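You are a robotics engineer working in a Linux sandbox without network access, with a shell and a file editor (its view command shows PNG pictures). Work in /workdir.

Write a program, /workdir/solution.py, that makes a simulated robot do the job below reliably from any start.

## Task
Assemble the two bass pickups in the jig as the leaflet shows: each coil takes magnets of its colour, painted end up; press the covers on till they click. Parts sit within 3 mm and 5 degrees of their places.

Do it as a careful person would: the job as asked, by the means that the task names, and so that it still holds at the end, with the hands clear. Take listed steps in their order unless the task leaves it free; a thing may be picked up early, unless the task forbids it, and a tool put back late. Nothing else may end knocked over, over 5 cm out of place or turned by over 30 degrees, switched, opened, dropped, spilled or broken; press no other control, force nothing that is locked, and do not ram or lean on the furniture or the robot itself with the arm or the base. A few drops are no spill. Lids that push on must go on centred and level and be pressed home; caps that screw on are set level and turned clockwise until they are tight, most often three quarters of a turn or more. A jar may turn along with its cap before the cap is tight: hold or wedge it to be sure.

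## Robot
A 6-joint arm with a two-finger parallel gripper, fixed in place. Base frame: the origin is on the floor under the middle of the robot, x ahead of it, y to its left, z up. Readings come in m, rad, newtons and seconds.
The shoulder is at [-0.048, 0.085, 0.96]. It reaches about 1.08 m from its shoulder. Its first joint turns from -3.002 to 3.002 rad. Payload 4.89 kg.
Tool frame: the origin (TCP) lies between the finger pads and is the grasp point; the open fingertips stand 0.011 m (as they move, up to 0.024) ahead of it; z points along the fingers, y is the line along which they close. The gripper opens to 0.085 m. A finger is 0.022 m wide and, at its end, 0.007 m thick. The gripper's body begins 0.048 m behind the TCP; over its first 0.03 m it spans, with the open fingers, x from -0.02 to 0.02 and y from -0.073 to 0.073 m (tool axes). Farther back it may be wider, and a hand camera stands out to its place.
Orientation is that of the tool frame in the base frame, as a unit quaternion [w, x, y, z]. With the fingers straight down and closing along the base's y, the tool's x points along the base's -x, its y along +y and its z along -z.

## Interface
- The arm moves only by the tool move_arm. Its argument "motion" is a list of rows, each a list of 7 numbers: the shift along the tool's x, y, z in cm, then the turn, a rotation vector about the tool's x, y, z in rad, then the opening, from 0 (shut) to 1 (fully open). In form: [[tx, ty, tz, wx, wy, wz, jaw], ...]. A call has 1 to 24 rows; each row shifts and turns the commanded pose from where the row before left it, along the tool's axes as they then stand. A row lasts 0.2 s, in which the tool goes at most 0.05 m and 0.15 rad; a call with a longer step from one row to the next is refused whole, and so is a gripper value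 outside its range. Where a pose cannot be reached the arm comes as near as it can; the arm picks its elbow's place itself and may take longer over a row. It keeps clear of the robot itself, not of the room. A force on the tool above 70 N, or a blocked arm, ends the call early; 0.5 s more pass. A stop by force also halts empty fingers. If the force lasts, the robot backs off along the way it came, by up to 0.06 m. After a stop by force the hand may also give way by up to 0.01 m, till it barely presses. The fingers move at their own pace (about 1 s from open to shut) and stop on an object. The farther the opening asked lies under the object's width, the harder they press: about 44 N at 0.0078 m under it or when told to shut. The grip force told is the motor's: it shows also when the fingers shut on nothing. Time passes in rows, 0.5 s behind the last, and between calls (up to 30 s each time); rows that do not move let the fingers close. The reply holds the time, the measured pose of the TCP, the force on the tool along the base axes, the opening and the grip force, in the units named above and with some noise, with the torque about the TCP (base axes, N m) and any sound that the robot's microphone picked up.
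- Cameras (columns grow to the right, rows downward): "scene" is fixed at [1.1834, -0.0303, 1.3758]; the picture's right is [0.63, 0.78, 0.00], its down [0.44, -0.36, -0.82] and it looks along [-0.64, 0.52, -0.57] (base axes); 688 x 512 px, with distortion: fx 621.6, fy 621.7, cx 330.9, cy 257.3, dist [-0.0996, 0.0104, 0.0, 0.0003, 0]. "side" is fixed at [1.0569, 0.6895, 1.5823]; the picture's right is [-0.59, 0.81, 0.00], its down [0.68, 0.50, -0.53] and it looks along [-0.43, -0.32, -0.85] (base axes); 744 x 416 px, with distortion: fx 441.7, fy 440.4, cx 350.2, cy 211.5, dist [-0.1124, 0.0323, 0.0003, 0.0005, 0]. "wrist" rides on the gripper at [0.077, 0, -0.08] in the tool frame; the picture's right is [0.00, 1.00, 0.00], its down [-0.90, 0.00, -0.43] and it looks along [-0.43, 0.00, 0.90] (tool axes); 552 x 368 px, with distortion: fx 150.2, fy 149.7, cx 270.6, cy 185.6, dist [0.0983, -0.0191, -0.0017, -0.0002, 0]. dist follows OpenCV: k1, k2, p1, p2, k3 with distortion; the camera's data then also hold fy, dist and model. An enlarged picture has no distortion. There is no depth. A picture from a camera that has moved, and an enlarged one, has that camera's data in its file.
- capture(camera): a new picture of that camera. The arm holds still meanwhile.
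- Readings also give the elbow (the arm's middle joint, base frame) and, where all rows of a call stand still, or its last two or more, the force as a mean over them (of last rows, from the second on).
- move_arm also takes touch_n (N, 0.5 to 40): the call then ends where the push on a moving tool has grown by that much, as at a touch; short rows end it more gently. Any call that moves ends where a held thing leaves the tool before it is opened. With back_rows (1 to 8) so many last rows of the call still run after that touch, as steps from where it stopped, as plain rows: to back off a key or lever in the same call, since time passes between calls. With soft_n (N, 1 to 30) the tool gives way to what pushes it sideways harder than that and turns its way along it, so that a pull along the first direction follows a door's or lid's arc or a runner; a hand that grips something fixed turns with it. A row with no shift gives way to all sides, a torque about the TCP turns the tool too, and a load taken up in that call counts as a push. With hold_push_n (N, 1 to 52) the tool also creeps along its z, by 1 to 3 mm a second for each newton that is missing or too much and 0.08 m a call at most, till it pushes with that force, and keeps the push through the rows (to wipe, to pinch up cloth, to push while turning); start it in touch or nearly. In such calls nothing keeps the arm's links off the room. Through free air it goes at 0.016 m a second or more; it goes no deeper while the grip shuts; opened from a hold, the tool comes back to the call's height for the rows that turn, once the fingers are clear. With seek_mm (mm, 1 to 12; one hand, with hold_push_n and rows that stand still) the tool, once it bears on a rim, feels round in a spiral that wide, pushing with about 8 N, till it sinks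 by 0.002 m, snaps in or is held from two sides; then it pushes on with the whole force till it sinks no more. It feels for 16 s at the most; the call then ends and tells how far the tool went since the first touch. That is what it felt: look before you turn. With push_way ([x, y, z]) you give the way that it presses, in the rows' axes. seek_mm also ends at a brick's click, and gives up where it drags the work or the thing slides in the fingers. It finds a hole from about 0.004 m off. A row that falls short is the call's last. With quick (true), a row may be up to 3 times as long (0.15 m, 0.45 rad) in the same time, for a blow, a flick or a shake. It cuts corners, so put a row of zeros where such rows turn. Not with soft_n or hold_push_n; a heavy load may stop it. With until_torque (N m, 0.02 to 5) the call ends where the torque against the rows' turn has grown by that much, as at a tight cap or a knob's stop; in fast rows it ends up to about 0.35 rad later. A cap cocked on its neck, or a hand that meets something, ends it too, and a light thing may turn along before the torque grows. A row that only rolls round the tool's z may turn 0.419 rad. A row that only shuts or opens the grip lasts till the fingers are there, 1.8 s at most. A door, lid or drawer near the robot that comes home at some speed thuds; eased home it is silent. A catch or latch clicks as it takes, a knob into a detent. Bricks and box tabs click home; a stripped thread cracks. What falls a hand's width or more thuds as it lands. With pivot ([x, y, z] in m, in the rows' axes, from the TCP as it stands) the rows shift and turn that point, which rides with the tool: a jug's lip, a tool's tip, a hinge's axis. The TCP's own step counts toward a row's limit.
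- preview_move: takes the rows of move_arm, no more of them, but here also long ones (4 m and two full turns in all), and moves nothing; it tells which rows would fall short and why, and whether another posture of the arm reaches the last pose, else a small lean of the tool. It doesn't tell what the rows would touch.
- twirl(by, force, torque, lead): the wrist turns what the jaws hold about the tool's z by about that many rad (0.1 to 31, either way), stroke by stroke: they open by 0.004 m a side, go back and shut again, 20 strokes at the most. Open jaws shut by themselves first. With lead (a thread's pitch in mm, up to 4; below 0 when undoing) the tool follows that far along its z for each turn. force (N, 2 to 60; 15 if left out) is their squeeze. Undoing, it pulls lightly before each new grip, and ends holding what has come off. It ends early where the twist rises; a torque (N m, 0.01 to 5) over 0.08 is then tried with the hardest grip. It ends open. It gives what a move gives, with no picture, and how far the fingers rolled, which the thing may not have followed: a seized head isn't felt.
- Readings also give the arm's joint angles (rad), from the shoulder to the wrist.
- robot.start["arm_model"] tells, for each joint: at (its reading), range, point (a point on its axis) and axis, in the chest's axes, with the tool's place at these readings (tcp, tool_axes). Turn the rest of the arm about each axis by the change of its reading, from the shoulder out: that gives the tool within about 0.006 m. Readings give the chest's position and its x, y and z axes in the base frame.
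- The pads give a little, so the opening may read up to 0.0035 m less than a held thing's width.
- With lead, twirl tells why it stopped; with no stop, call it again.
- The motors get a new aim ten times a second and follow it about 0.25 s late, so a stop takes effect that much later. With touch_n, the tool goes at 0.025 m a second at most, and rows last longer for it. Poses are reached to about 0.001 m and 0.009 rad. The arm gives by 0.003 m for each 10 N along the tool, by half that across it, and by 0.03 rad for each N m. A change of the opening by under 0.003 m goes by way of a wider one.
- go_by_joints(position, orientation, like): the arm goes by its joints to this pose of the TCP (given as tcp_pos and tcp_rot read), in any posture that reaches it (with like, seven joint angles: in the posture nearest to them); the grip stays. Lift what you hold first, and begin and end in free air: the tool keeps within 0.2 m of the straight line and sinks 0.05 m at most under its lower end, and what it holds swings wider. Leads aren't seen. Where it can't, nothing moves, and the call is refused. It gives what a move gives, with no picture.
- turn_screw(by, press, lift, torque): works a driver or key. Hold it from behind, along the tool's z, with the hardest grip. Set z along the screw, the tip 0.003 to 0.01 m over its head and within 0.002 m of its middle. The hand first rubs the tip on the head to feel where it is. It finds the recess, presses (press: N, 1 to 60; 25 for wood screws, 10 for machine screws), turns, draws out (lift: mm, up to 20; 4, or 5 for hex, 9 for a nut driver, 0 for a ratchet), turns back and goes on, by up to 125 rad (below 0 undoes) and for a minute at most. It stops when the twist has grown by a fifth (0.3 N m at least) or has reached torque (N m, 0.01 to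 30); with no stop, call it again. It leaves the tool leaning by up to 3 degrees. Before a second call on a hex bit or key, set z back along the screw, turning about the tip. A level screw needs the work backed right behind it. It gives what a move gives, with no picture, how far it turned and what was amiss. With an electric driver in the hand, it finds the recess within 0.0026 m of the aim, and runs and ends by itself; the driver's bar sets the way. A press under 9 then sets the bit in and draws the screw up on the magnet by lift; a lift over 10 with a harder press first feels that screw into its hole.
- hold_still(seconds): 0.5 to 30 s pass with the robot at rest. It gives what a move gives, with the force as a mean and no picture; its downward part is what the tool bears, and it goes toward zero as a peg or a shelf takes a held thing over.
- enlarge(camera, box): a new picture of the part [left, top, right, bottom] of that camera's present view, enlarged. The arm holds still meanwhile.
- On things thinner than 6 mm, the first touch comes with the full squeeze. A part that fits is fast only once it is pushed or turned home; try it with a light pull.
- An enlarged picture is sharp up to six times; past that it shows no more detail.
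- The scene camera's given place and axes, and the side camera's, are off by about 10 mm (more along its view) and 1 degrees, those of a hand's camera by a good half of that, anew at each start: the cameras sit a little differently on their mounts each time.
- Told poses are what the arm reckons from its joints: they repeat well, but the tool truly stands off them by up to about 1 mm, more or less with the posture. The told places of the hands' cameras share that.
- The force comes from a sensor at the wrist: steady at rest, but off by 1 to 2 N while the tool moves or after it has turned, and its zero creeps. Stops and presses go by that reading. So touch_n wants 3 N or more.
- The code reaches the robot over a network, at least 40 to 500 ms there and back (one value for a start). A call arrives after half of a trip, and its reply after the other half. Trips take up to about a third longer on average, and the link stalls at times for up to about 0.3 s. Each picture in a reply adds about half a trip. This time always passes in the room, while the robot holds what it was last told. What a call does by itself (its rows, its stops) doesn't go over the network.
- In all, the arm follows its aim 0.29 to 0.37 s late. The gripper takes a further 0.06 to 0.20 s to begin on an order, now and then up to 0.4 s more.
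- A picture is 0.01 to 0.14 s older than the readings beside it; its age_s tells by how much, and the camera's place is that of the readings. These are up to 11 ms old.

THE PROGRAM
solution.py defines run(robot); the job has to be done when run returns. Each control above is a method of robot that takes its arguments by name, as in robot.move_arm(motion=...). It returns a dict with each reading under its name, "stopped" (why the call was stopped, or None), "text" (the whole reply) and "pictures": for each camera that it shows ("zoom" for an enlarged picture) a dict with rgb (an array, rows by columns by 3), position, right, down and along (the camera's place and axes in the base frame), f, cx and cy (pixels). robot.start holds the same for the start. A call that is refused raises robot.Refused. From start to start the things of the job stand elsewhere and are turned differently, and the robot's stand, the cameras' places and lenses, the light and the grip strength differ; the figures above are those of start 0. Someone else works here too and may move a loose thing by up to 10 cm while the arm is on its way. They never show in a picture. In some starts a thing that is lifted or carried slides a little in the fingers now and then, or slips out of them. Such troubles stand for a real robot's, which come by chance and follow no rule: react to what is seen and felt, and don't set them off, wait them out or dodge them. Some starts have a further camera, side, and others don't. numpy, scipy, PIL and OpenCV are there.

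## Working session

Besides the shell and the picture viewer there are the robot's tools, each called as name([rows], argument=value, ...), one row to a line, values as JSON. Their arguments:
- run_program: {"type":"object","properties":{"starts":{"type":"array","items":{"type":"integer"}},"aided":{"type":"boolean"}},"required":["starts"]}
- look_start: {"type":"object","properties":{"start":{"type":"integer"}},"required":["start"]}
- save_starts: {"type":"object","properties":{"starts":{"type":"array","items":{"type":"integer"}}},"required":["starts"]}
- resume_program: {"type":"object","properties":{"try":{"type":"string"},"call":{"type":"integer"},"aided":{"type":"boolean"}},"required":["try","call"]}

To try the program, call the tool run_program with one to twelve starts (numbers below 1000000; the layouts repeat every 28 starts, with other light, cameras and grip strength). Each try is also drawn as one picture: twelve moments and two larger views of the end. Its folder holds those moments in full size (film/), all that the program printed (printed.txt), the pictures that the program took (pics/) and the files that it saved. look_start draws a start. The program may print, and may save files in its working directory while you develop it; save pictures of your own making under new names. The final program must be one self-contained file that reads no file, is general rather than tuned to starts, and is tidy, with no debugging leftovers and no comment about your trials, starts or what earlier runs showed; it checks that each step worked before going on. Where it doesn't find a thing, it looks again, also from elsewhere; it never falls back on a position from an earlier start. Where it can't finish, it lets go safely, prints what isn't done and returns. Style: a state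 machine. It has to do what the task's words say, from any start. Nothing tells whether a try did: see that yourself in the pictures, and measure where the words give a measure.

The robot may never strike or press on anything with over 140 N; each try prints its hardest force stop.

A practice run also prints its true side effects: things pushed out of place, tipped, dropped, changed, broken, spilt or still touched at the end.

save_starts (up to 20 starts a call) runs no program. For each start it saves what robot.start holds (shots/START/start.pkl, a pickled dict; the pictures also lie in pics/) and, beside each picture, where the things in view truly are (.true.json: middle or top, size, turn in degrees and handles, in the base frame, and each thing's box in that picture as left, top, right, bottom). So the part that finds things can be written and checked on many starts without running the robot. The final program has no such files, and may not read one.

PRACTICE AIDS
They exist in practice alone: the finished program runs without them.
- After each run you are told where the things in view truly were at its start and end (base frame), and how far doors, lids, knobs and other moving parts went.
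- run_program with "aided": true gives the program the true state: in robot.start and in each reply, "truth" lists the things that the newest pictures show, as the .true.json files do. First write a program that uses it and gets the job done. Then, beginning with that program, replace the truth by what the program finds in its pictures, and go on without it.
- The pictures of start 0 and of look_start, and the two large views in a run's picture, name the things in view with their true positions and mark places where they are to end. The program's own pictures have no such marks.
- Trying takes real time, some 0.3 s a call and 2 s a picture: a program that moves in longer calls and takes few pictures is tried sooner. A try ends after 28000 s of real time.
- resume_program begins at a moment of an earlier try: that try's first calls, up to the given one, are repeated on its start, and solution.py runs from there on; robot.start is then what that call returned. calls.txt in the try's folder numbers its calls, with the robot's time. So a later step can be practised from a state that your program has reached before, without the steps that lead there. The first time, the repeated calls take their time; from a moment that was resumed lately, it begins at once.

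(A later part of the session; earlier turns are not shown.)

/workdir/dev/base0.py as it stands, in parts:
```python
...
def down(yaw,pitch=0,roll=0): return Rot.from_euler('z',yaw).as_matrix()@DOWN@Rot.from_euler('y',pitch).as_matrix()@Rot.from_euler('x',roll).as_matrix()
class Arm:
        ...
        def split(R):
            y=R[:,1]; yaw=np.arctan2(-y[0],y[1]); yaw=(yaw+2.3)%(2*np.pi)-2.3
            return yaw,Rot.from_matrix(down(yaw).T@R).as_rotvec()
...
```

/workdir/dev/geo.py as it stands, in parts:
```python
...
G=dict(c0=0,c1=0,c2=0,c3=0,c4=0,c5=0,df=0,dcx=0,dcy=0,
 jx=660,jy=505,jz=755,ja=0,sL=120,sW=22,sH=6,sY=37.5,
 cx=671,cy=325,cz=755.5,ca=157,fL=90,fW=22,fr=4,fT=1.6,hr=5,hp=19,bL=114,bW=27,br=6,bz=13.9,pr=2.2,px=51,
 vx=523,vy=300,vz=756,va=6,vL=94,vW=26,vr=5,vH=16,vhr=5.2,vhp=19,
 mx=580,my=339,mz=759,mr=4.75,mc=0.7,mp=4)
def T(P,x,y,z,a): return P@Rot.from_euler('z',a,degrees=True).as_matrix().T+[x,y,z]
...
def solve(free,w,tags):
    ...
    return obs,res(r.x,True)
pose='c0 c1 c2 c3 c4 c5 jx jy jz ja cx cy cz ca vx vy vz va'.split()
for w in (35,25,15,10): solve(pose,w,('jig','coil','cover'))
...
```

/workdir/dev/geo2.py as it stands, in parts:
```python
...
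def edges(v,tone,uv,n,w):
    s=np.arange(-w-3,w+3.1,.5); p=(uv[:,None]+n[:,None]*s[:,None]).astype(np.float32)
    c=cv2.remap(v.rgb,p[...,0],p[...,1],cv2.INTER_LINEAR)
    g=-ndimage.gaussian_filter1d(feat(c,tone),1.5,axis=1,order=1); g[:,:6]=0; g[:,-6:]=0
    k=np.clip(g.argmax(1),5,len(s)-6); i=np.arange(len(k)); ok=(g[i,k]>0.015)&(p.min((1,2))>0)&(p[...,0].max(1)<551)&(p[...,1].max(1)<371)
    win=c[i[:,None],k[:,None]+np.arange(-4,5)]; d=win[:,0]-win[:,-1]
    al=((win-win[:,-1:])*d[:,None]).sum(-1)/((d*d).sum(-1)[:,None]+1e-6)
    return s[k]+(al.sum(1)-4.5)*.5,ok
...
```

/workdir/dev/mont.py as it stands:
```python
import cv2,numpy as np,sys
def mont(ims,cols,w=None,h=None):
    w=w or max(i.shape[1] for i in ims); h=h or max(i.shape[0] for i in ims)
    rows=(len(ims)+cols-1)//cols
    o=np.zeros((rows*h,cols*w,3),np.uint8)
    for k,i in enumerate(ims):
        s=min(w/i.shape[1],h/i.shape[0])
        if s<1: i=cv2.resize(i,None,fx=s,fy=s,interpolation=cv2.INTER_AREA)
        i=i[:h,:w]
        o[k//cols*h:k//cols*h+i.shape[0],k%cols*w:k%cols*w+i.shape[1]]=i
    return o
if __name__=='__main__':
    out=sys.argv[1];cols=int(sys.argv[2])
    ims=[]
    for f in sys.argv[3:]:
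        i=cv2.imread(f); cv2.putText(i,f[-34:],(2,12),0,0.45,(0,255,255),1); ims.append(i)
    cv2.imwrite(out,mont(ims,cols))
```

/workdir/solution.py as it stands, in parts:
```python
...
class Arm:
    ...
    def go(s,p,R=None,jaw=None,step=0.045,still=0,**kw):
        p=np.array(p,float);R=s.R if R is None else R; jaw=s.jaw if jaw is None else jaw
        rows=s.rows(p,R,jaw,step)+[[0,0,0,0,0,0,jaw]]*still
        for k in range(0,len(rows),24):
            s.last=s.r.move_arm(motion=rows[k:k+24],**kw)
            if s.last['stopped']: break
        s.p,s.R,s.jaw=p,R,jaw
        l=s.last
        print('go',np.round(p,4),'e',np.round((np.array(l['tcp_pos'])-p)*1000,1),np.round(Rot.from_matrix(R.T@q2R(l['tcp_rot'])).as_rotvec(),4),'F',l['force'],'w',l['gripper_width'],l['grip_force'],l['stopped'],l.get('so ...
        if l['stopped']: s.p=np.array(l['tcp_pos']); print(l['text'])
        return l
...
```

View /workdir/dev/m1.png

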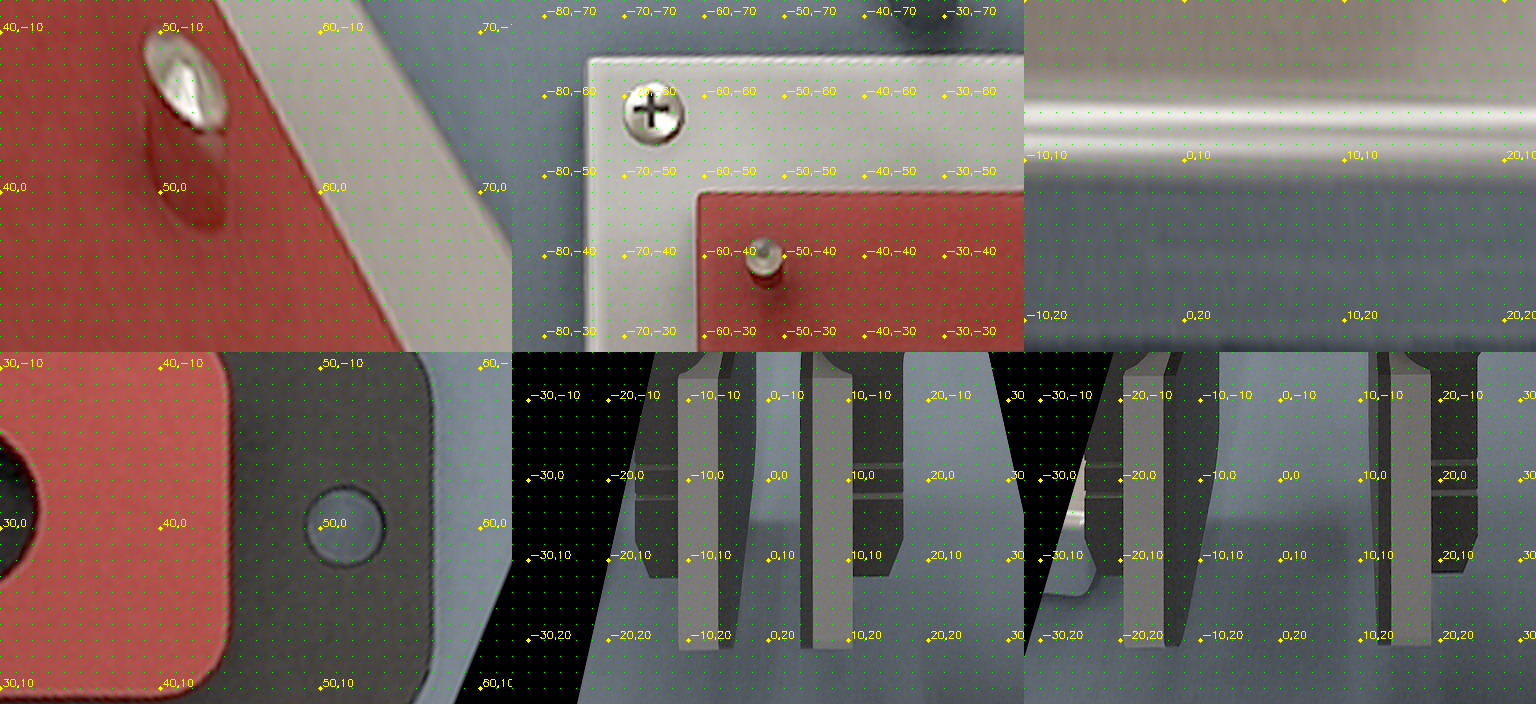

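```bash
cd /workdir; python - <<'E'
s=open('dev/geo.py').read()
s=s[:s.index("pose='c0")]+'''
import re
from base0 import down
L=[l for l in open('runs/006_start0/printed.txt') if l.startswith('go')][1:25]
ang=[(-70,0),(0,0),(0,-25),(90,-25),(90,0),(160,0)]*4
a=np.arcsin(.4302);M=np.array([[0,-np.cos(a),-np.sin(a)],[1,0,0],[0,-np.sin(a),np.cos(a)]]);T0=np.array([76.85,0,-79.55])
for l,(y,p),(t,v) in zip(L,ang,views):
    b=[np.array(x.split(),float) for x in re.findall(r'\\[(.*?)\\]',l)[:3]]
    v.tp=b[0]*1000+b[1]; v.tR=down(np.radians(y),np.radians(p))@Rot.from_rotvec(b[2]).as_matrix(); v.t0=v.t; v.R0=v.R
    if t in('jig','mag'): print(y,p,v.t-v.R@M.T@T0-v.tp,Rot.from_matrix(v.R@M.T@v.tR.T).as_rotvec()*1000)
al=('jig','coil','cover','mag')
for mode in 'abc':
  G.update(pickle.load(open('dev/G2.pkl','rb'))); G.update(bL=114,bW=27,br=6,bz=13.5,dcx=-.5,dcy=-.5)
  for t,v in views:
    if mode=='b': v.t=v.tp+v.R@M.T@T0
    if mode=='c': v.R=v.tR@M; v.t=v.tp+v.tR@T0
  for w in (5,3,3): obs,r=solve([k for k in G if k not in('dcx','dcy','pr','px','hp','vhp')],w,al)
  print(mode,{k:round(float(x),2) for k,x in G.items() if k[0] in 'cdjb' or k in('vx','vy','vz','mx','my','mz')}); print({t:round(float(np.median(np.abs(np.concatenate([x for o,x in zip(obs,r) if o[0]==t])))),3) for t in al})
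'''
open('dev/geo3.py','w').write(s)
E
time python dev/geo3.py
```

```text
-70 0 [1.249 0.323 0.061] [ 0.046 -1.11   0.399]
0 0 [0.86  0.189 0.055] [ 0.685 -0.654  0.779]
0 -25 [ 0.506  0.371 -0.02 ] [ 2.106 -1.648  0.438]
90 -25 [ 1.035 -0.269 -0.018] [ 0.63  -1.313  1.332]
90 0 [0.964 0.148 0.048] [ 1.37  -1.797  1.082]
160 0 [ 1.013  0.061 -0.341] [ 0.639 -1.491  0.24 ]
-70 0 [ 0.95   0.419 -0.268] [ 0.071 -0.378  2.482]
0 0 [0.918 0.284 0.113] [ 1.911 -2.114 -0.738]
0 -25 [0.779 0.18  0.15 ] [ 0.919 -0.851  1.33 ]
90 -25 [ 0.672 -0.186  0.208] [1.433 0.15  1.669]
90 0 [ 0.982  0.06  -0.244] [ 1.281 -1.315  0.851]
160 0 [ 0.982  0.024 -0.293] [ 1.327 -2.452 -0.135]
a {'c0': 7.82, 'c1': 4.76, 'c2': 0.11, 'c3': 7.07, 'c4': -3.69, 'c5': 13.04, 'df': 3.02, 'dcx': -0.5, 'dcy': -0.5, 'jx': 666.64, 'jy': 504.78, 'jz': 758.63, 'ja': -0.16, 'cx': 672.72, 'cy': 325.18, 'cz': 755.05, 'ca': 157.11, 'bL': 114.29, 'bW': 27.2, 'br': 6.11, 'bz': 13.63, 'vx': 524.37, 'vy': 299.5, 'vz': 755.33, 'mx': 581.23, 'my': 339.25, 'mz': 758.51}
{'jig': 0.166, 'coil': 0.2, 'cover': 0.247, 'mag': 0.449}
b {'c0': 7.66, 'c1': 4.43, 'c2': 0.58, 'c3': 4.98, 'c4': -1.11, 'c5': 8.07, 'df': -1.52, 'dcx': -0.5, 'dcy': -0.5, 'jx': 665.55, 'jy': 504.6, 'jz': 759.23, 'ja': 0.17, 'cx': 671.68, 'cy': 325.06, 'cz': 755.31, 'ca': 157.42, 'bL': 113.97, 'bW': 27.1, 'br': 5.99, 'bz': 13.47, 'vx': 523.25, 'vy': 299.36, 'vz': 755.58, 'mx': 580.24, 'my': 339.11, 'mz': 758.12}
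{'jig': 0.165, 'coil': 0.271, 'cover': 0.226, 'mag': 0.4}
c {'c0': 7.35, 'c1': 4.4, 'c2': 0.4, 'c3': 4.57, 'c4': 1.07, 'c5': 5.67, 'df': -0.99, 'dcx': -0.5, 'dcy': -0.5, 'jx': 665.44, 'jy': 504.52, 'jz': 759.29, 'ja': 0.28, 'cx': 671.57, 'cy': 325.0, 'cz': 755.47, 'ca': 157.52, 'bL': 113.99, 'bW': 27.08, 'br': 5.94, 'bz': 13.51, 'vx': 523.22, 'vy': 299.32, 'vz': 755.65, 'mx': 580.22, 'my': 339.11, 'mz': 758.08}
{'jig': 0.207, 'coil': 0.266, 'cover': 0.224, 'mag': 0.408}
real	0m26.004s
user	0m35.208s
sys	0m0.296s
```

```bash
cd /workdir; mkdir -p src; cat > src/10_geometry.py <<'E'
"""Assembles two bass pickups in their jig: coils, then pole magnets, then covers.

Lengths are in mm and angles in rad. A pose is a 4 x 4 matrix in the base frame.
"""
from dataclasses import dataclass, field

import cv2
import numpy as np
from scipy import ndimage
from scipy.optimize import least_squares
from scipy.spatial.transform import Rotation

# ---------------------------------------------------------------- poses

UP = np.array([0.0, 0.0, 1.0])
FINGERS_DOWN = np.diag([-1.0, 1.0, -1.0, 1.0])


def shift(x=0.0, y=0.0, z=0.0):
    pose = np.eye(4)
    pose[:3, 3] = x, y, z
    return pose


def turn(x=0.0, y=0.0, z=0.0):
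    pose = np.eye(4)
    pose[:3, :3] = cv2.Rodrigues(np.array([x, y, z], float))[0]
    return pose


def motion(six):
    return shift(*six[:3]) @ turn(*six[3:])


def inverse(pose):
    return np.linalg.inv(pose)


def difference(a, b):
    """Shift and rotation vector that lead from pose a to pose b, in the axes of a."""
    step = inverse(a) @ b
    return np.r_[step[:3, 3], Rotation.from_matrix(step[:3, :3]).as_rotvec()]


def placed(pose, points):
    return np.asarray(points, float) @ pose[:3, :3].T + pose[:3, 3]


def wrapped(angle, period=2 * np.pi):
    return (angle + period / 2) % period - period / 2


def heading(pose):
    """Turn about the vertical, read from the y axis, which stays level when the tool leans."""
    return np.arctan2(-pose[0, 1], pose[1, 1])


def tilt(pose):
    return np.arccos(np.clip(pose[2, 2], -1, 1))


def level_pose(position, yaw=0.0):
    return shift(*position) @ turn(z=yaw)


def tool_pose(position, yaw, lean=0.0):
    """Fingers down; a positive lean raises the hand camera's side."""
    return level_pose(position, yaw) @ FINGERS_DOWN @ turn(y=lean)


def apart(a, b):
    """Level distance between two poses."""
    return np.linalg.norm(a[:2, 3] - b[:2, 3])


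# ---------------------------------------------------------------- shapes

def ring(radius, z, x=0.0, count=36):
    t = np.arange(count) * 2 * np.pi / count
    return np.c_[x + radius * np.cos(t), radius * np.sin(t), np.full(count, z)]


def slab(length, width, corner, bottom, top, y=0.0):
    """Corner points of a block with rounded upright edges."""
    points = []
    for quarter, (sx, sy) in enumerate(((1, 1), (-1, 1), (-1, -1), (1, -1))):
        for t in (np.linspace(0, 1, 5) + quarter) * np.pi / 2:
            points += [(sx * (length / 2 - corner) + corner * np.cos(t),
                        sy * (width / 2 - corner) + corner * np.sin(t) + y, z) for z in (bottom, top)]
    return np.array(points)


def box(xs, ys, zs):
    return np.array([(x, y, z) for x in xs for y in ys for z in zs], float)


@dataclass
class Contour:
    """A convex body or a hole whose outline shows in a picture."""
    points: np.ndarray
    tone: str
    hole: bool = False
    behind: np.ndarray = None


COLOURS = ("blue", "red")
COVER_OF = {"blue": "cream", "red": "black"}
SEAT_Y = {"blue": 36.0, "red": -36.0}
SEAT_HEIGHT = 19.0
PLATE_SIZE = (150.0, 130.0)
PLATE_HEIGHT = 12.0
PIN_HEIGHT = 8.5
HOLES_X = (-28.5, -9.5, 9.5, 28.5)
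MAGNET_RADIUS = 4.75
HEIGHT = {"coil": 15.5, "magnet": 19.0, "cover": 15.8}
LENGTH = {"coil": 114.0, "magnet": 9.5, "cover": 93.9}
WIDTH = {"coil": 27.0, "magnet": 9.5, "cover": 26.3}
GRIP_WIDTH = {"coil": 21.0, "magnet": 9.5, "cover": 26.3}

# The jig's origin lies between the tops of its seats, a part's in the middle of its underside.
JIG = [Contour(slab(120, 20.1, 0.5, -6.6, 0, SEAT_Y[colour]), colour) for colour in COLOURS]
MAGNET_CAP = np.vstack([ring(4.75, 14.95), ring(4.75, 18.4), ring(4.15, 19)])
MAGNET_BODY = np.vstack([ring(4.15, 0), ring(4.75, 0.6), ring(4.75, 14.95)])


def contours(kind, colour):
    if kind == "magnet":
        return [Contour(MAGNET_CAP, colour), Contour(MAGNET_BODY, "any", behind=MAGNET_CAP)]
    top = HEIGHT[kind]
    if kind == "coil":
        return ([Contour(slab(88, 21.05, 4, top - 1.95, top), colour),
                 Contour(slab(114, 27.05, 6, 0, 2), "black", behind=slab(88, 21, 4, 2, top))]
                + [Contour(ring(4.87, top, x), "shade", hole=True) for x in HOLES_X])
    inside = "shade" if colour == "cream" else "any"
    return ([Contour(slab(93.9, 26.35, 3.9, 0, top), colour)]
            + [Contour(ring(5.13, top, x), inside, hole=True) for x in HOLES_X])


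def bulk(kind):
    """Points whose hull holds the whole part."""
    if kind == "magnet":
        return np.vstack([MAGNET_CAP, MAGNET_BODY])
    return slab(LENGTH[kind], WIDTH[kind], 4, 0, HEIGHT[kind])


FULL_OPENING = 85.0


def tip_depth(opening):
    """How far the fingertips stand ahead of the TCP."""
    return float(np.interp(opening, (0, 10, 25, 42, 60, 85), (24.3, 24.3, 23.9, 22.3, 19.0, 11.0)))


def hand_boxes(opening):
    """The gripper as blocks in the tool frame: x, y and z ranges."""
    tip, half = tip_depth(opening), opening / 2
    blocks = [((-38, 38), (-45, 45), (-150, -48))]
    for side in (-1, 1):
        blocks += [((-11, 11), (side * half, side * (half + 7)), (tip - 38, tip)),
                   ((-8, 8), (side * half, side * (half + 15)), (tip - 45, tip - 6)),
                   ((-14, 14), (side * half, side * (half + 26)), (tip - 55, tip - 36)),
                   ((-20, 20), (side * 8, side * (half / 2 + 52)), (tip - 105, tip - 55))]
    return blocks


E
cat > src/20_fit.py <<'E'
# ---------------------------------------------------------------- pictures

class View:
    """A picture without distortion and the pose of the camera that took it."""

    def __init__(self, picture, tool=None, mount=None, opening=FULL_OPENING):
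        self.f = picture["f"]
        self.centre = np.array([picture["cx"], picture["cy"]]) - 0.5
        rgb = np.asarray(picture["rgb"])
        if picture.get("dist") is not None:
            lens = np.array([[self.f, 0, self.centre[0]], [0, self.f, self.centre[1]], [0, 0, 1]])
            rgb = cv2.undistort(rgb, lens, np.asarray(picture["dist"], float))
        self.rgb = rgb.astype(np.float32)
        self.tool, self.opening = tool, opening
        self.hidden = np.zeros(rgb.shape[:2], np.uint8)
        self.camera = camera_pose(picture)
        if tool is not None:
            self.remount(mount)

    def remount(self, mount):
        self.camera = self.tool @ mount
        self.hidden[:] = 0
        for block in hand_boxes(self.opening)[1:]:
            self.hide(placed(self.tool, box(*block)))

    def hide(self, points):
        cv2.fillConvexPoly(self.hidden, self.hull(points), 1)

    def hull(self, points):
        return cv2.convexHull(np.clip(self.project(points), -9000, 9000).round().astype(np.int32))

    def project(self, points):
        return project(self.camera, self.f, self.centre, points)

    def on_plane(self, pixels, z):
        """Where the rays through these pixels meet the level plane at height z."""
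        flat = (np.atleast_2d(pixels) - self.centre) / self.f
        rays = np.c_[flat, np.ones(len(flat))] @ self.camera[:3, :3].T
        return self.camera[:3, 3] + rays * ((z - self.camera[2, 3]) / np.minimum(rays[:, 2:], -1e-3))

    def scale(self, point):
        """Pixels for each mm at this point."""
        return self.f / max((point - self.camera[:3, 3]) @ self.camera[:3, 2], 1.0)

    def shows(self, pixels, hidden=None):
        rows, columns = self.hidden.shape
        u, v = pixels[..., 0].round().astype(int), pixels[..., 1].round().astype(int)
        inside = (u >= 1) & (u < columns - 1) & (v >= 1) & (v < rows - 1)
        hidden = self.hidden if hidden is None else hidden
        return inside & (hidden[np.clip(v, 0, rows - 1), np.clip(u, 0, columns - 1)] == 0)


def camera_pose(picture):
    pose = shift(*(np.asarray(picture["position"]) * 1000))
    pose[:3, :3] = Rotation.from_matrix(np.c_[picture["right"], picture["down"], picture["along"]]).as_matrix()
    return pose


def project(camera, f, centre, points):
    local = (points - camera[:3, 3]) @ camera[:3, :3]
    return centre + f * local[..., :2] / np.maximum(local[..., 2:], 1.0)


def sample(image, pixels):
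    pixels = pixels.astype(np.float32)
    return cv2.remap(image, pixels[..., 0], pixels[..., 1], cv2.INTER_LINEAR, borderMode=cv2.BORDER_REPLICATE)


def strength(rgb, tone):
    """How much each pixel has of a tone, in a measure that hardly depends on the light."""
    r, g, b = rgb[..., 0], rgb[..., 1], rgb[..., 2]
    if tone == "red":
        return (r - g - np.abs(g - b)) / (r + g + 30)
    if tone == "blue":
        return (b - r) / (b + r + 20)
    if tone == "cream":
        return (g - b) / (g + b + 20) * 2
    if tone == "black":
        return -np.log(rgb.max(-1) + 10) / 2
    return -np.sqrt(rgb.max(-1)) / 10


# ---------------------------------------------------------------- fitting shapes to edges

@dataclass
class Marks:
    """Outline points of a shape, and the pixels and directions of the edges found for them."""
    view: View
    points: np.ndarray
    pixels: np.ndarray
    normals: np.ndarray
    looked_for: int

    def misses(self, pose, camera=None):
        camera = self.view.camera if camera is None else camera
        drawn = project(camera, self.view.f, self.view.centre, placed(pose, self.points))
        return ((drawn - self.pixels) * self.normals).sum(1)


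def outline(view, pose, contour):
    """Evenly spread points on the contour's outline, with their outward directions in the picture."""
    pixels = view.project(placed(pose, contour.points))
    first = cv2.convexHull(pixels.astype(np.float32), returnPoints=False)[:, 0]
    second = np.roll(first, -1)
    sides = pixels[second] - pixels[first]
    lengths = np.linalg.norm(sides, axis=1) + 1e-9
    run = np.r_[0, np.cumsum(lengths)]
    stations = np.linspace(0, run[-1], int(np.clip(run[-1] / 4, 16, 250)), endpoint=False)
    k = np.searchsorted(run, stations, "right") - 1
    share = ((stations - run[k]) / lengths[k])[:, None]
    points = contour.points[first[k]] * (1 - share) + contour.points[second[k]] * share
    return points, np.c_[sides[k, 1], -sides[k, 0]] / lengths[k, None]


def find_edges(view, pose, contour, reach):
    """Searches across the contour's outline, up to reach pixels either way, for its edge."""
    points, normals = outline(view, pose, contour)
    pixels = view.project(placed(pose, points))
    hidden = view.hidden
    if contour.behind is not None:
        hidden = cv2.fillConvexPoly(hidden.copy(), view.hull(placed(pose, contour.behind)), 1)
    seen = view.shows(pixels - 2 * normals, hidden) & view.shows(pixels + 3 * normals, hidden)
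    if contour.hole:
        seen &= placed(inverse(pose), view.camera[:3, 3])[2] > contour.points[0, 2]
    steps = np.arange(-round(2 * reach) - 6, round(2 * reach) + 7) / 2
    colours = sample(view.rgb, pixels[:, None] + normals[:, None] * steps[:, None])
    if contour.tone in ("any", "black"):
        colours = ndimage.gaussian_filter1d(colours, 0.7, axis=0, mode="wrap")
    if contour.tone == "any":
        slope = np.linalg.norm(ndimage.gaussian_filter1d(np.log(colours + 10), 2, axis=1, order=1), axis=2) / 2
    else:
        slope = -ndimage.gaussian_filter1d(strength(colours, contour.tone), 1.5, axis=1, order=1)
    near = np.exp(-0.5 * (steps / (1.5 * reach)) ** 2)
    rows = np.arange(len(points))
    best = (slope * near)[:, 6:-6].argmax(1) + 6
    across = colours[rows[:, None], best[:, None] + np.arange(-4, 5)]
    contrast = across[:, 0] - across[:, -1]
    inside = ((across - across[:, -1:]) * contrast[:, None]).sum(2) / ((contrast ** 2).sum(1)[:, None] + 1e-6)
    offsets = steps[best] + np.clip((inside.sum(1) - 4.5) / 2, -1.5, 1.5)
    found = seen & (slope[rows, best] > 0.014)
    return Marks(view, points[found], (pixels + normals * offsets[:, None])[found], normals[found], int(seen.sum()))


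@dataclass
class Fit:
    """A fitted pose; support is, for each contour, the share of its outline that lies on an edge."""
    pose: np.ndarray
    support: np.ndarray
    marks: list


def fit(shape, guess, views, slack, reaches=(4, 2, 1, 0.5)):
    """Moves a shape from its guessed pose until its outlines lie on the edges in the views.

    slack tells how far the guess may be off along and about the shape's own axes.
    """
    slack = np.maximum(np.asarray(slack, float), 1e-5)
    nudges = np.diag([1e-2] * 3 + [1e-4] * 3)
    change = np.zeros(6)
    for reach in reaches:
        pose = guess @ motion(change)
        spans = [max(reach * view.scale(pose[:3, 3]), 2.0) for view in views]
        marks = [[find_edges(view, pose, contour, span) for contour in shape] for view, span in zip(views, spans)]
        merged = [Marks(row[0].view, *(np.vstack([getattr(m, name) for m in row])
                                       for name in ("points", "pixels", "normals")), 0) for row in marks]
        spread = np.concatenate([np.full(len(m.points), max(span / 5, 0.5)) for m, span in zip(merged, spans)])

        def misses(six):
            moved = guess @ motion(six)
            return np.concatenate([m.misses(moved) for m in merged])

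        for widen in (4, 2, 1, 1):
            now = misses(change)
            slopes = np.stack([(misses(change + nudge) - now) / nudge.sum() for nudge in nudges], 1)
            weighted = slopes.T / ((widen * spread) ** 2 + now ** 2) / 4
            change -= np.linalg.solve(weighted @ slopes + np.diag(slack ** -2), weighted @ now + change / slack ** 2)
    pose = guess @ motion(change)
    hits = [[(np.abs(m.misses(pose)) < max(1.0, 0.25 * m.view.scale(pose[:3, 3]))).sum() for m in row] for row in marks]
    wanted = [[m.looked_for for m in row] for row in marks]
    return Fit(pose, np.sum(hits, 0) / np.maximum(np.sum(wanted, 0), 8), merged)


def blobs(mask, least):
    """Outlines of the patches in a mask that have at least so many pixels."""
    found = cv2.findContours(mask.astype(np.uint8), cv2.RETR_EXTERNAL, cv2.CHAIN_APPROX_NONE)[0]
    return [c[:, 0].astype(float) for c in found if cv2.contourArea(c) + len(c) / 2 >= least]


def footprint(view, blob, z):
    """Middle, length, width and direction of a patch, taken to lie at height z."""
    (x, y), (a, b), angle = cv2.minAreaRect(view.on_plane(blob, z)[:, :2].astype(np.float32))
    return np.array([x, y, z]), max(a, b), min(a, b), np.radians(angle + (90 if b > a else 0))


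def paint(view, colour):
    """Mask of the red or blue paint in a view."""
    smooth = cv2.GaussianBlur(view.rgb, (0, 0), 0.7)
    return (strength(smooth, colour) > {"red": 0.22, "blue": 0.37}[colour]) & (view.hidden == 0)


def find_jig(view):
    """The jig is a red and a blue bar side by side; their distance tells how far away they are."""
    best = None
    blue_bars = blobs(paint(view, "blue"), 80)
    for red in blobs(paint(view, "red"), 80):
        for blue in blue_bars:
            below = view.camera[2, 3] - 100
            gap = np.linalg.norm(footprint(view, red, below)[0] - footprint(view, blue, below)[0])
            z = view.camera[2, 3] - 100 * (SEAT_Y["blue"] - SEAT_Y["red"]) / max(gap, 1e-3)
            bars = footprint(view, red, z), footprint(view, blue, z)
            across = bars[1][0] - bars[0][0]
            yaw = np.arctan2(-across[0], across[1])
            if 600 < z < 950 and all(100 < length < 145 and 12 < width < 40 and abs(wrapped(way - yaw, np.pi)) < 0.15
                                     for _, length, width, way in bars):
                guess = level_pose((bars[0][0] + bars[1][0]) / 2, yaw)
                found = fit(JIG, guess, [view], (20, 20, 20, 0.03, 0.03, 0.1), (6, 4, 2, 1, 0.5))
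                if found.support.min() > (0.6 if best is None else best.support.min()):
                    best = found
    return best


def calibrate(mount, sightings):
    """The hand camera's true mount and the jig's pose, from fits of the jig in several views."""
    first = level_pose(sightings[0].pose[:3, 3], heading(sightings[0].pose))
    marks = [sighting.marks[0] for sighting in sightings]
    slack = np.array([8, 8, 8, 0.02, 0.02, 0.02, 50, 50, 50, 0.001, 0.001, 0.1])

    def misses(x):
        true_mount, jig = mount @ motion(x[:6]), first @ motion(x[6:])
        return np.concatenate([m.misses(jig, m.view.tool @ true_mount) for m in marks] + [x / slack])

    rough = least_squares(misses, np.zeros(12), x_scale=slack)
    fine = least_squares(misses, rough.x, x_scale=slack, loss="soft_l1", f_scale=0.7)
    return mount @ motion(fine.x[:6]), first @ motion(fine.x[6:]), np.median(np.abs(fine.fun))


E
cat > dev/lib.py <<'E'
import glob,sys,pickle,json,numpy as np
np.set_printoptions(precision=2,suppress=True,linewidth=170)
for f in sorted(glob.glob('/workdir/src/[0-9]*.py')): exec(compile(open(f).read(),f,'exec'))
sys.path.insert(0,'/workdir/dev')
from mont import mont
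def bgr(v,g=.7): return np.ascontiguousarray(np.clip(255*(np.clip(v.rgb,0,255)[...,::-1]/255)**g,0,255).astype(np.uint8))
def truth(i):
    return [t for t in json.load(open(f'/workdir/shots/{i%28}/pics/000_scene.true.json'))['things'] if t['name'].split()[-1] in('coil','magnet','cover')]
E
cat > dev/t1.py <<'E'
from lib import *
rel=[]
for i in range(28):
    s=pickle.load(open(f'shots/{i}/start.pkl','rb')); o=[]
    for c in ('scene','side','wrist'):
        j=find_jig(View(s['pictures'][c])); o.append(None if j is None else (*np.round(j.pose[:3,3]).astype(int).tolist(),round(float(np.degrees(heading(j.pose)))),round(float(j.support.min()),1)))
    J=np.mean([x[:2] for x in o if x],0); r=np.array([t['centre'][:2] for t in truth(i)])*1000-J; rel.append(r)
    print(i,*o)
rel=np.vstack(rel); print(rel.min(0),rel.max(0),np.linalg.norm(rel,axis=1).max())
E
time python dev/t1.py
```

```text
0 (640, 499, 762, 1, 1.0) None None
1 (515, 496, 773, 0, 1.0) None None
2 (525, 420, 772, 0, 1.0) (522, 400, 751, 0, 1.0) (508, 413, 767, 0, 0.9)
3 (560, 456, 754, 0, 1.0) (553, 445, 774, 0, 0.9) None
4 (668, 388, 748, 0, 1.0) None None
5 (626, 399, 773, 1, 1.0) None None
6 (479, 467, 766, -1, 1.0) (464, 446, 763, 0, 1.0) None
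7 (483, 453, 742, 0, 1.0) (460, 449, 754, 0, 1.0) None
8 (610, 527, 727, 0, 0.9) None None
9 (620, 435, 784, 0, 0.9) (614, 456, 761, 0, 1.0) (620, 459, 749, 0, 1.0)
10 (571, 416, 761, 0, 0.9) None (564, 411, 764, 0, 0.9)
11 (530, 523, 768, 0, 1.0) (515, 507, 768, 0, 0.9) (514, 506, 758, 0, 1.0)
12 (564, 486, 760, 0, 1.0) None None
13 (554, 397, 757, -1, 0.9) (559, 402, 753, 0, 1.0) (554, 414, 745, 0, 0.8)
14 (527, 440, 741, 0, 0.9) (513, 462, 763, 0, 1.0) None
15 (673, 391, 752, 0, 0.9) (664, 397, 768, 0, 1.0) (654, 409, 759, 1, 1.0)
16 (657, 445, 747, 0, 1.0) (668, 461, 764, 0, 1.0) None
17 (546, 510, 753, 2, 1.0) (568, 509, 763, 1, 0.9) None
18 (624, 504, 750, 1, 1.0) (614, 503, 760, 0, 1.0) (617, 514, 763, 0, 1.0)
19 (524, 383, 751, -1, 1.0) (513, 401, 755, 0, 0.9) (513, 400, 756, 0, 1.0)
20 (462, 521, 757, 0, 1.0) (475, 510, 751, 0, 1.0) (472, 507, 755, -1, 1.0)
21 (504, 504, 749, 1, 0.9) (512, 511, 770, 0, 1.0) (512, 507, 764, 0, 0.9)
22 (678, 562, 772, -1, 1.0) (659, 547, 768, 0, 1.0) None
23 (519, 503, 744, 0, 1.0) None None
24 (615, 519, 748, 0, 1.0) None (613, 505, 760, 0, 1.0)
25 (619, 446, 789, 0, 1.0) None (616, 462, 771, 0, 0.9)
26 (520, 440, 754, 0, 1.0) (526, 459, 758, 0, 1.0) (510, 456, 755, 0, 0.9)
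27 (582, 508, 756, 0, 1.0) (574, 500, 753, 0, 0.9) (568, 509, 771, 1, 1.0)
[-220.5 -236. ] [264.5 160. ] 302.70984457067135
real	0m2.326s
user	0m2.059s
sys	0m0.524s
```

```bash
cd /workdir; cat > src/40_arm.py <<'E'
# ---------------------------------------------------------------- arm

class Trouble(Exception):
    """A step did not work out."""


class Reach:
    """Which tool poses the arm can take in its present posture."""

    def __init__(self, start):
        model = start["arm_model"]
        points = (np.array(model["point"]) + start["chest position"]) * 1000
        tcp = (np.array(model["tcp"]) + start["chest position"]) * 1000
        sideways, outward, along = np.array(model["axis"][1]), -np.array(model["axis"][5]), np.array(model["axis"][6])
        self.shoulder = np.r_[points[0, :2], points[1, 2]]
        self.span = sum(np.linalg.norm(np.cross(points[b] - points[a], sideways)) for a, b in ((1, 3), (3, 4)))
        self.offset = (tcp - points[0]) @ sideways
        self.wrist = (tcp - points[4]) @ outward
        self.hand = (tcp - points[5]) @ along
        self.roll_limit = model["range"][6][1]

    def posture(self, pose):
        """Angle of the first joint, share of the arm's full span, angle of the last joint."""
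        wrist = pose[:3, 3] - self.hand * pose[:3, 2] - self.shoulder
        radius = max(np.hypot(wrist[0], wrist[1]), abs(self.offset) + 1)
        swing = np.arctan2(wrist[1], wrist[0]) - np.arcsin(self.offset / radius)
        sideways = np.array([-np.sin(swing), np.cos(swing), 0])
        outward = np.cross(pose[:3, 2], sideways)
        outward /= np.linalg.norm(outward)
        stretch = np.linalg.norm(wrist - self.wrist * outward - self.offset * sideways) / self.span
        return swing, stretch, np.arctan2(pose[:3, 1] @ outward, -pose[:3, 0] @ outward)

    def allows(self, *poses):
        postures = [self.posture(pose) for pose in poses]
        return all(0.25 < stretch < 0.975 and abs(roll) < self.roll_limit - 0.2 for _, stretch, roll in postures)

    def yaw(self, pose):
        """The pose's heading, counted so that turning to it keeps the last joint in its range."""
        swing, _, roll = self.posture(pose)
        return swing - roll + wrapped(heading(pose) - swing + roll)


class Arm:
    """Moves the tool between poses and takes pictures with the hand's camera."""

    def __init__(self, robot):
        self.robot = robot
        self.reach = Reach(robot.start)
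        self.reading = robot.start
        self.aim = self.pose
        self.doubt = 0.3
        self.opening = self.width
        self.lens = robot.start["pictures"]["wrist"]
        self.mount = inverse(self.pose) @ camera_pose(self.lens)

    @property
    def pose(self):
        w, x, y, z = self.reading["tcp_rot"]
        pose = shift(*(np.array(self.reading["tcp_pos"]) * 1000))
        pose[:3, :3] = Rotation.from_quat([x, y, z, w]).as_matrix()
        return pose

    @property
    def width(self):
        return self.reading["gripper_width"] * 1000

    @property
    def force(self):
        return np.array(self.reading["force"])

    def row(self, six=(0,) * 6):
        jaw = min(max(self.opening / FULL_OPENING, 0.0), 1.0)
        return [float(v) / 10 for v in six[:3]] + [float(v) for v in six[3:]] + [float(jaw)]

    def way(self, start, goal, pace):
        """Poses, a row apart, on the straight line from start to goal."""
        yaws = np.array([self.reach.yaw(start), self.reach.yaw(goal)])
        leans = np.array([difference(tool_pose(p[:3, 3], yaw), p)[3:] for p, yaw in zip((start, goal), yaws)])
        places = np.array([start[:3, 3], goal[:3, 3]])
        swept = abs(yaws[1] - yaws[0]) + np.linalg.norm(leans[1] - leans[0])
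        count = int(max(np.linalg.norm(places[1] - places[0]) / pace, swept / 0.14)) + 1
        shares = [np.array([1 - k / count, k / count]) for k in range(1, count + 1)]
        return [tool_pose(share @ places, share @ yaws) @ turn(*(share @ leans)) for share in shares]

    def move(self, *goals, pace=45.0, rest=0, **options):
        """Goes through the goals in straight lines; returns whether it was stopped on the way."""
        rows = []
        for goal in goals:
            self.doubt = np.hypot(self.doubt, 0.05 + 0.004 * np.linalg.norm(goal[:3, 3] - self.aim[:3, 3]))
            for pose in self.way(self.aim, goal, pace):
                step = difference(self.aim, pose)
                step = np.r_[step[:3].round(1), step[3:].round(3)]
                self.aim = self.aim @ motion(step)
                rows.append(self.row(step))
        return self.send(rows + [self.row()] * rest, **options)

    def send(self, rows, **options):
        """Runs the rows, then corrects the reckoned aim by the measured pose."""
        for first in range(0, len(rows), 24):
            self.reading = self.robot.move_arm(motion=rows[first:first + 24], **options)
            if self.reading["stopped"]:
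                break
        stopped = bool(self.reading["stopped"])
        error = difference(self.aim, self.pose)
        if stopped or "hold_push_n" in options or np.linalg.norm(error[:3]) > 4 or np.linalg.norm(error[3:]) > 0.03:
            self.aim, self.doubt = self.pose, 0.3
        else:
            gain = self.doubt ** 2 / (self.doubt ** 2 + 0.3 ** 2)
            self.aim = self.aim @ motion(error * np.repeat([gain, 0.25], 3))
            self.doubt *= np.sqrt(1 - gain)
        return stopped

    def go(self, *goals, pace=45.0, rest=0):
        """A move through free air, which has to arrive."""
        stopped = self.move(*goals, pace=pace, rest=rest)
        error = difference(goals[-1], self.pose)
        if stopped or np.linalg.norm(error[:3]) > 8 or np.linalg.norm(error[3:]) > 0.05:
            raise Trouble(self.reading["stopped"] or "the arm fell short of its goal")

    def grip(self, opening):
        self.opening = opening
        self.send([self.row()] * 3)

    def picture(self, points):
        """An enlarged picture, from the hand's camera, of the region round these points."""
        lens = self.lens
        size = np.array(lens["rgb"].shape[1::-1])
        flat = np.clip(project(self.pose @ self.mount, 1.0, np.zeros(2), points), -1.5, 1.5)
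        low, high = flat.min(0), flat.max(0)
        middle, half = (low + high) / 2, np.maximum((high - low) / 2, size / lens["f"] / 13)
        corners = np.array([middle - half, middle + half])
        corners *= 1 + lens.get("dist", (0,))[0] * np.minimum((corners ** 2).sum(1, keepdims=True), 1.2)
        pixels = np.clip(corners * lens["f"] + (lens["cx"], lens["cy"]), [(0, 0), (30, 30)], [size - 30, size])
        reply = self.robot.enlarge(camera="wrist", box=[int(v) for v in pixels.round().ravel()])
        return View(reply["pictures"]["zoom"], self.pose, self.mount, self.width)


E
cat > dev/collect.py <<'E'
import pickle
def run(robot):
    arm=Arm(robot); out=[]
    j=find_jig(View(robot.start['pictures']['scene'])); J=j.pose[:3,3]
    def look(P,h,yaw,off=(0,0,0),lean=0):
        P=np.array(P)
        inward=np.r_[arm.reach.shoulder[:2]-P[:2],0]; inward/=np.linalg.norm(inward)
        for pull in range(0,400,10):
            T=tool_pose(P+off+inward*pull+UP*h,yaw,lean); T[:2,3]-=(T@arm.mount)[:2,3]-T[:2,3]
            if arm.reach.allows(T): return T
    S=[]
    for h,yaw,off in ((190,0,(-30,0,0)),(90,-0.8,(-20,10,0)),(70,0.8,(10,-55,0)),(80,2.4,(-20,-50,0)),(130,1.57,(70,-20,0))):
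        T=look(J,h,yaw,off)
        if not S:
            A=arm.pose.copy(); A[2,3]=max(A[2,3],T[2,3]); arm.go(A,T,rest=2)
        else: arm.go(T,rest=2)
        v=arm.picture(J+box((-85,85),(-70,70),(0,))); out.append(('cal',v))
        s=find_jig(v)
        if s is None: print('MISS',h)
        else: S.append(s); J=s.pose[:3,3]
    m0=arm.mount
    arm.mount,jig,e=calibrate(m0,S); J=jig[:3,3]
    d=difference(m0,arm.mount)
    print(np.round(d[:3],1),np.round(d[3:]*1000),np.round(J,2),round(heading(jig)*1000,1),round(e,2))
    for dx,dy in ((170,60),(170,-130),(10,-130),(-150,-130),(-150,60),(10,60)):
        P=J+[dx,dy,-19]
        arm.go(look(P,200,np.pi/2,(0,-25,0)),rest=1)
        out.append(('sur',arm.picture(P+box((-190,190),(-135,135),(0,)))))
    pickle.dump(dict(jig=jig,mount=arm.mount,views=[(t,dict(rgb=v.rgb.astype(np.uint8),f=v.f,cx=v.centre[0]+.5,cy=v.centre[1]+.5,position=[0,0,0],right=[1,0,0],down=[0,1,0],along=[0,0,1]),v.tool,v.opening) for t,v in out]),open('data.pkl','wb'))
E
cat src/[0-9]*.py dev/collect.py > solution.py
cat > dev/t2.py <<'E'
from lib import *
s=pickle.load(open('shots/0/start.pkl','rb')); R=Reach(s); print(vars(R))
print(R.posture(tool_pose([560,440,764],1.5)), np.cos(1.648/2))
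for i in range(28):
    T=truth(i); P=np.array([t['centre'][:2] for t in T])*1000
    st=[(t['name'].split()[-1][:3],round(R.posture(tool_pose([*p,775],0))[1],3).item()) for t,p in zip(T,P)]
    M=P[[('magnet' in t['name']) for t in T]]; D=np.linalg.norm(M[:,None]-M,axis=2)+np.eye(8)*999
    print(i,round(D.min()),[x for x in st if x[1]>.96],end=' | ')
E
python dev/t2.py
```

```text
{'shoulder': array([ 60.1,   0.1, 960.1]), 'span': np.float64(816.996329448205), 'offset': np.float64(133.76564999999997), 'wrist': np.float64(100.01072999999995), 'hand': np.float64(242.04804), 'roll_limit': 3.05433}
(np.float64(0.5193832021351804), np.float64(0.6783570842321862), np.float64(-0.9806167978648196)) 0.6792911740052073
0 42 [('mag', 0.999), ('mag', 1.012), ('mag', 1.025)] | 1 29 [('mag', 0.986)] | 2 41 [] | 3 63 [] | 4 49 [('mag', 1.02)] | 5 57 [] | 6 74 [] | 7 52 [('mag', 0.964)] | 8 43 [('mag', 1.05), ('mag', 1.021)] | 9 42 [('mag', 0.998)] | 10 31 [] | 11 34 [] | 12 42 [] | 13 43 [] | 14 41 [] | 15 36 [('mag', 1.049)] | 16 45 [('mag', 0.969)] | 17 49 [] | 18 53 [('mag', 1.028), ('mag', 1.13)] | 19 30 [] | 20 38 [] | 21 37 [] | 22 29 [('mag', 0.963), ('mag', 0.988)] | 23 36 [('mag', 1.026)] | 24 32 [] | 25 49 [('mag', 1.116), ('mag', 1.024), ('mag', 0.982)] | 26 45 [] | 27 38 [('mag', 0.961)] | 
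```

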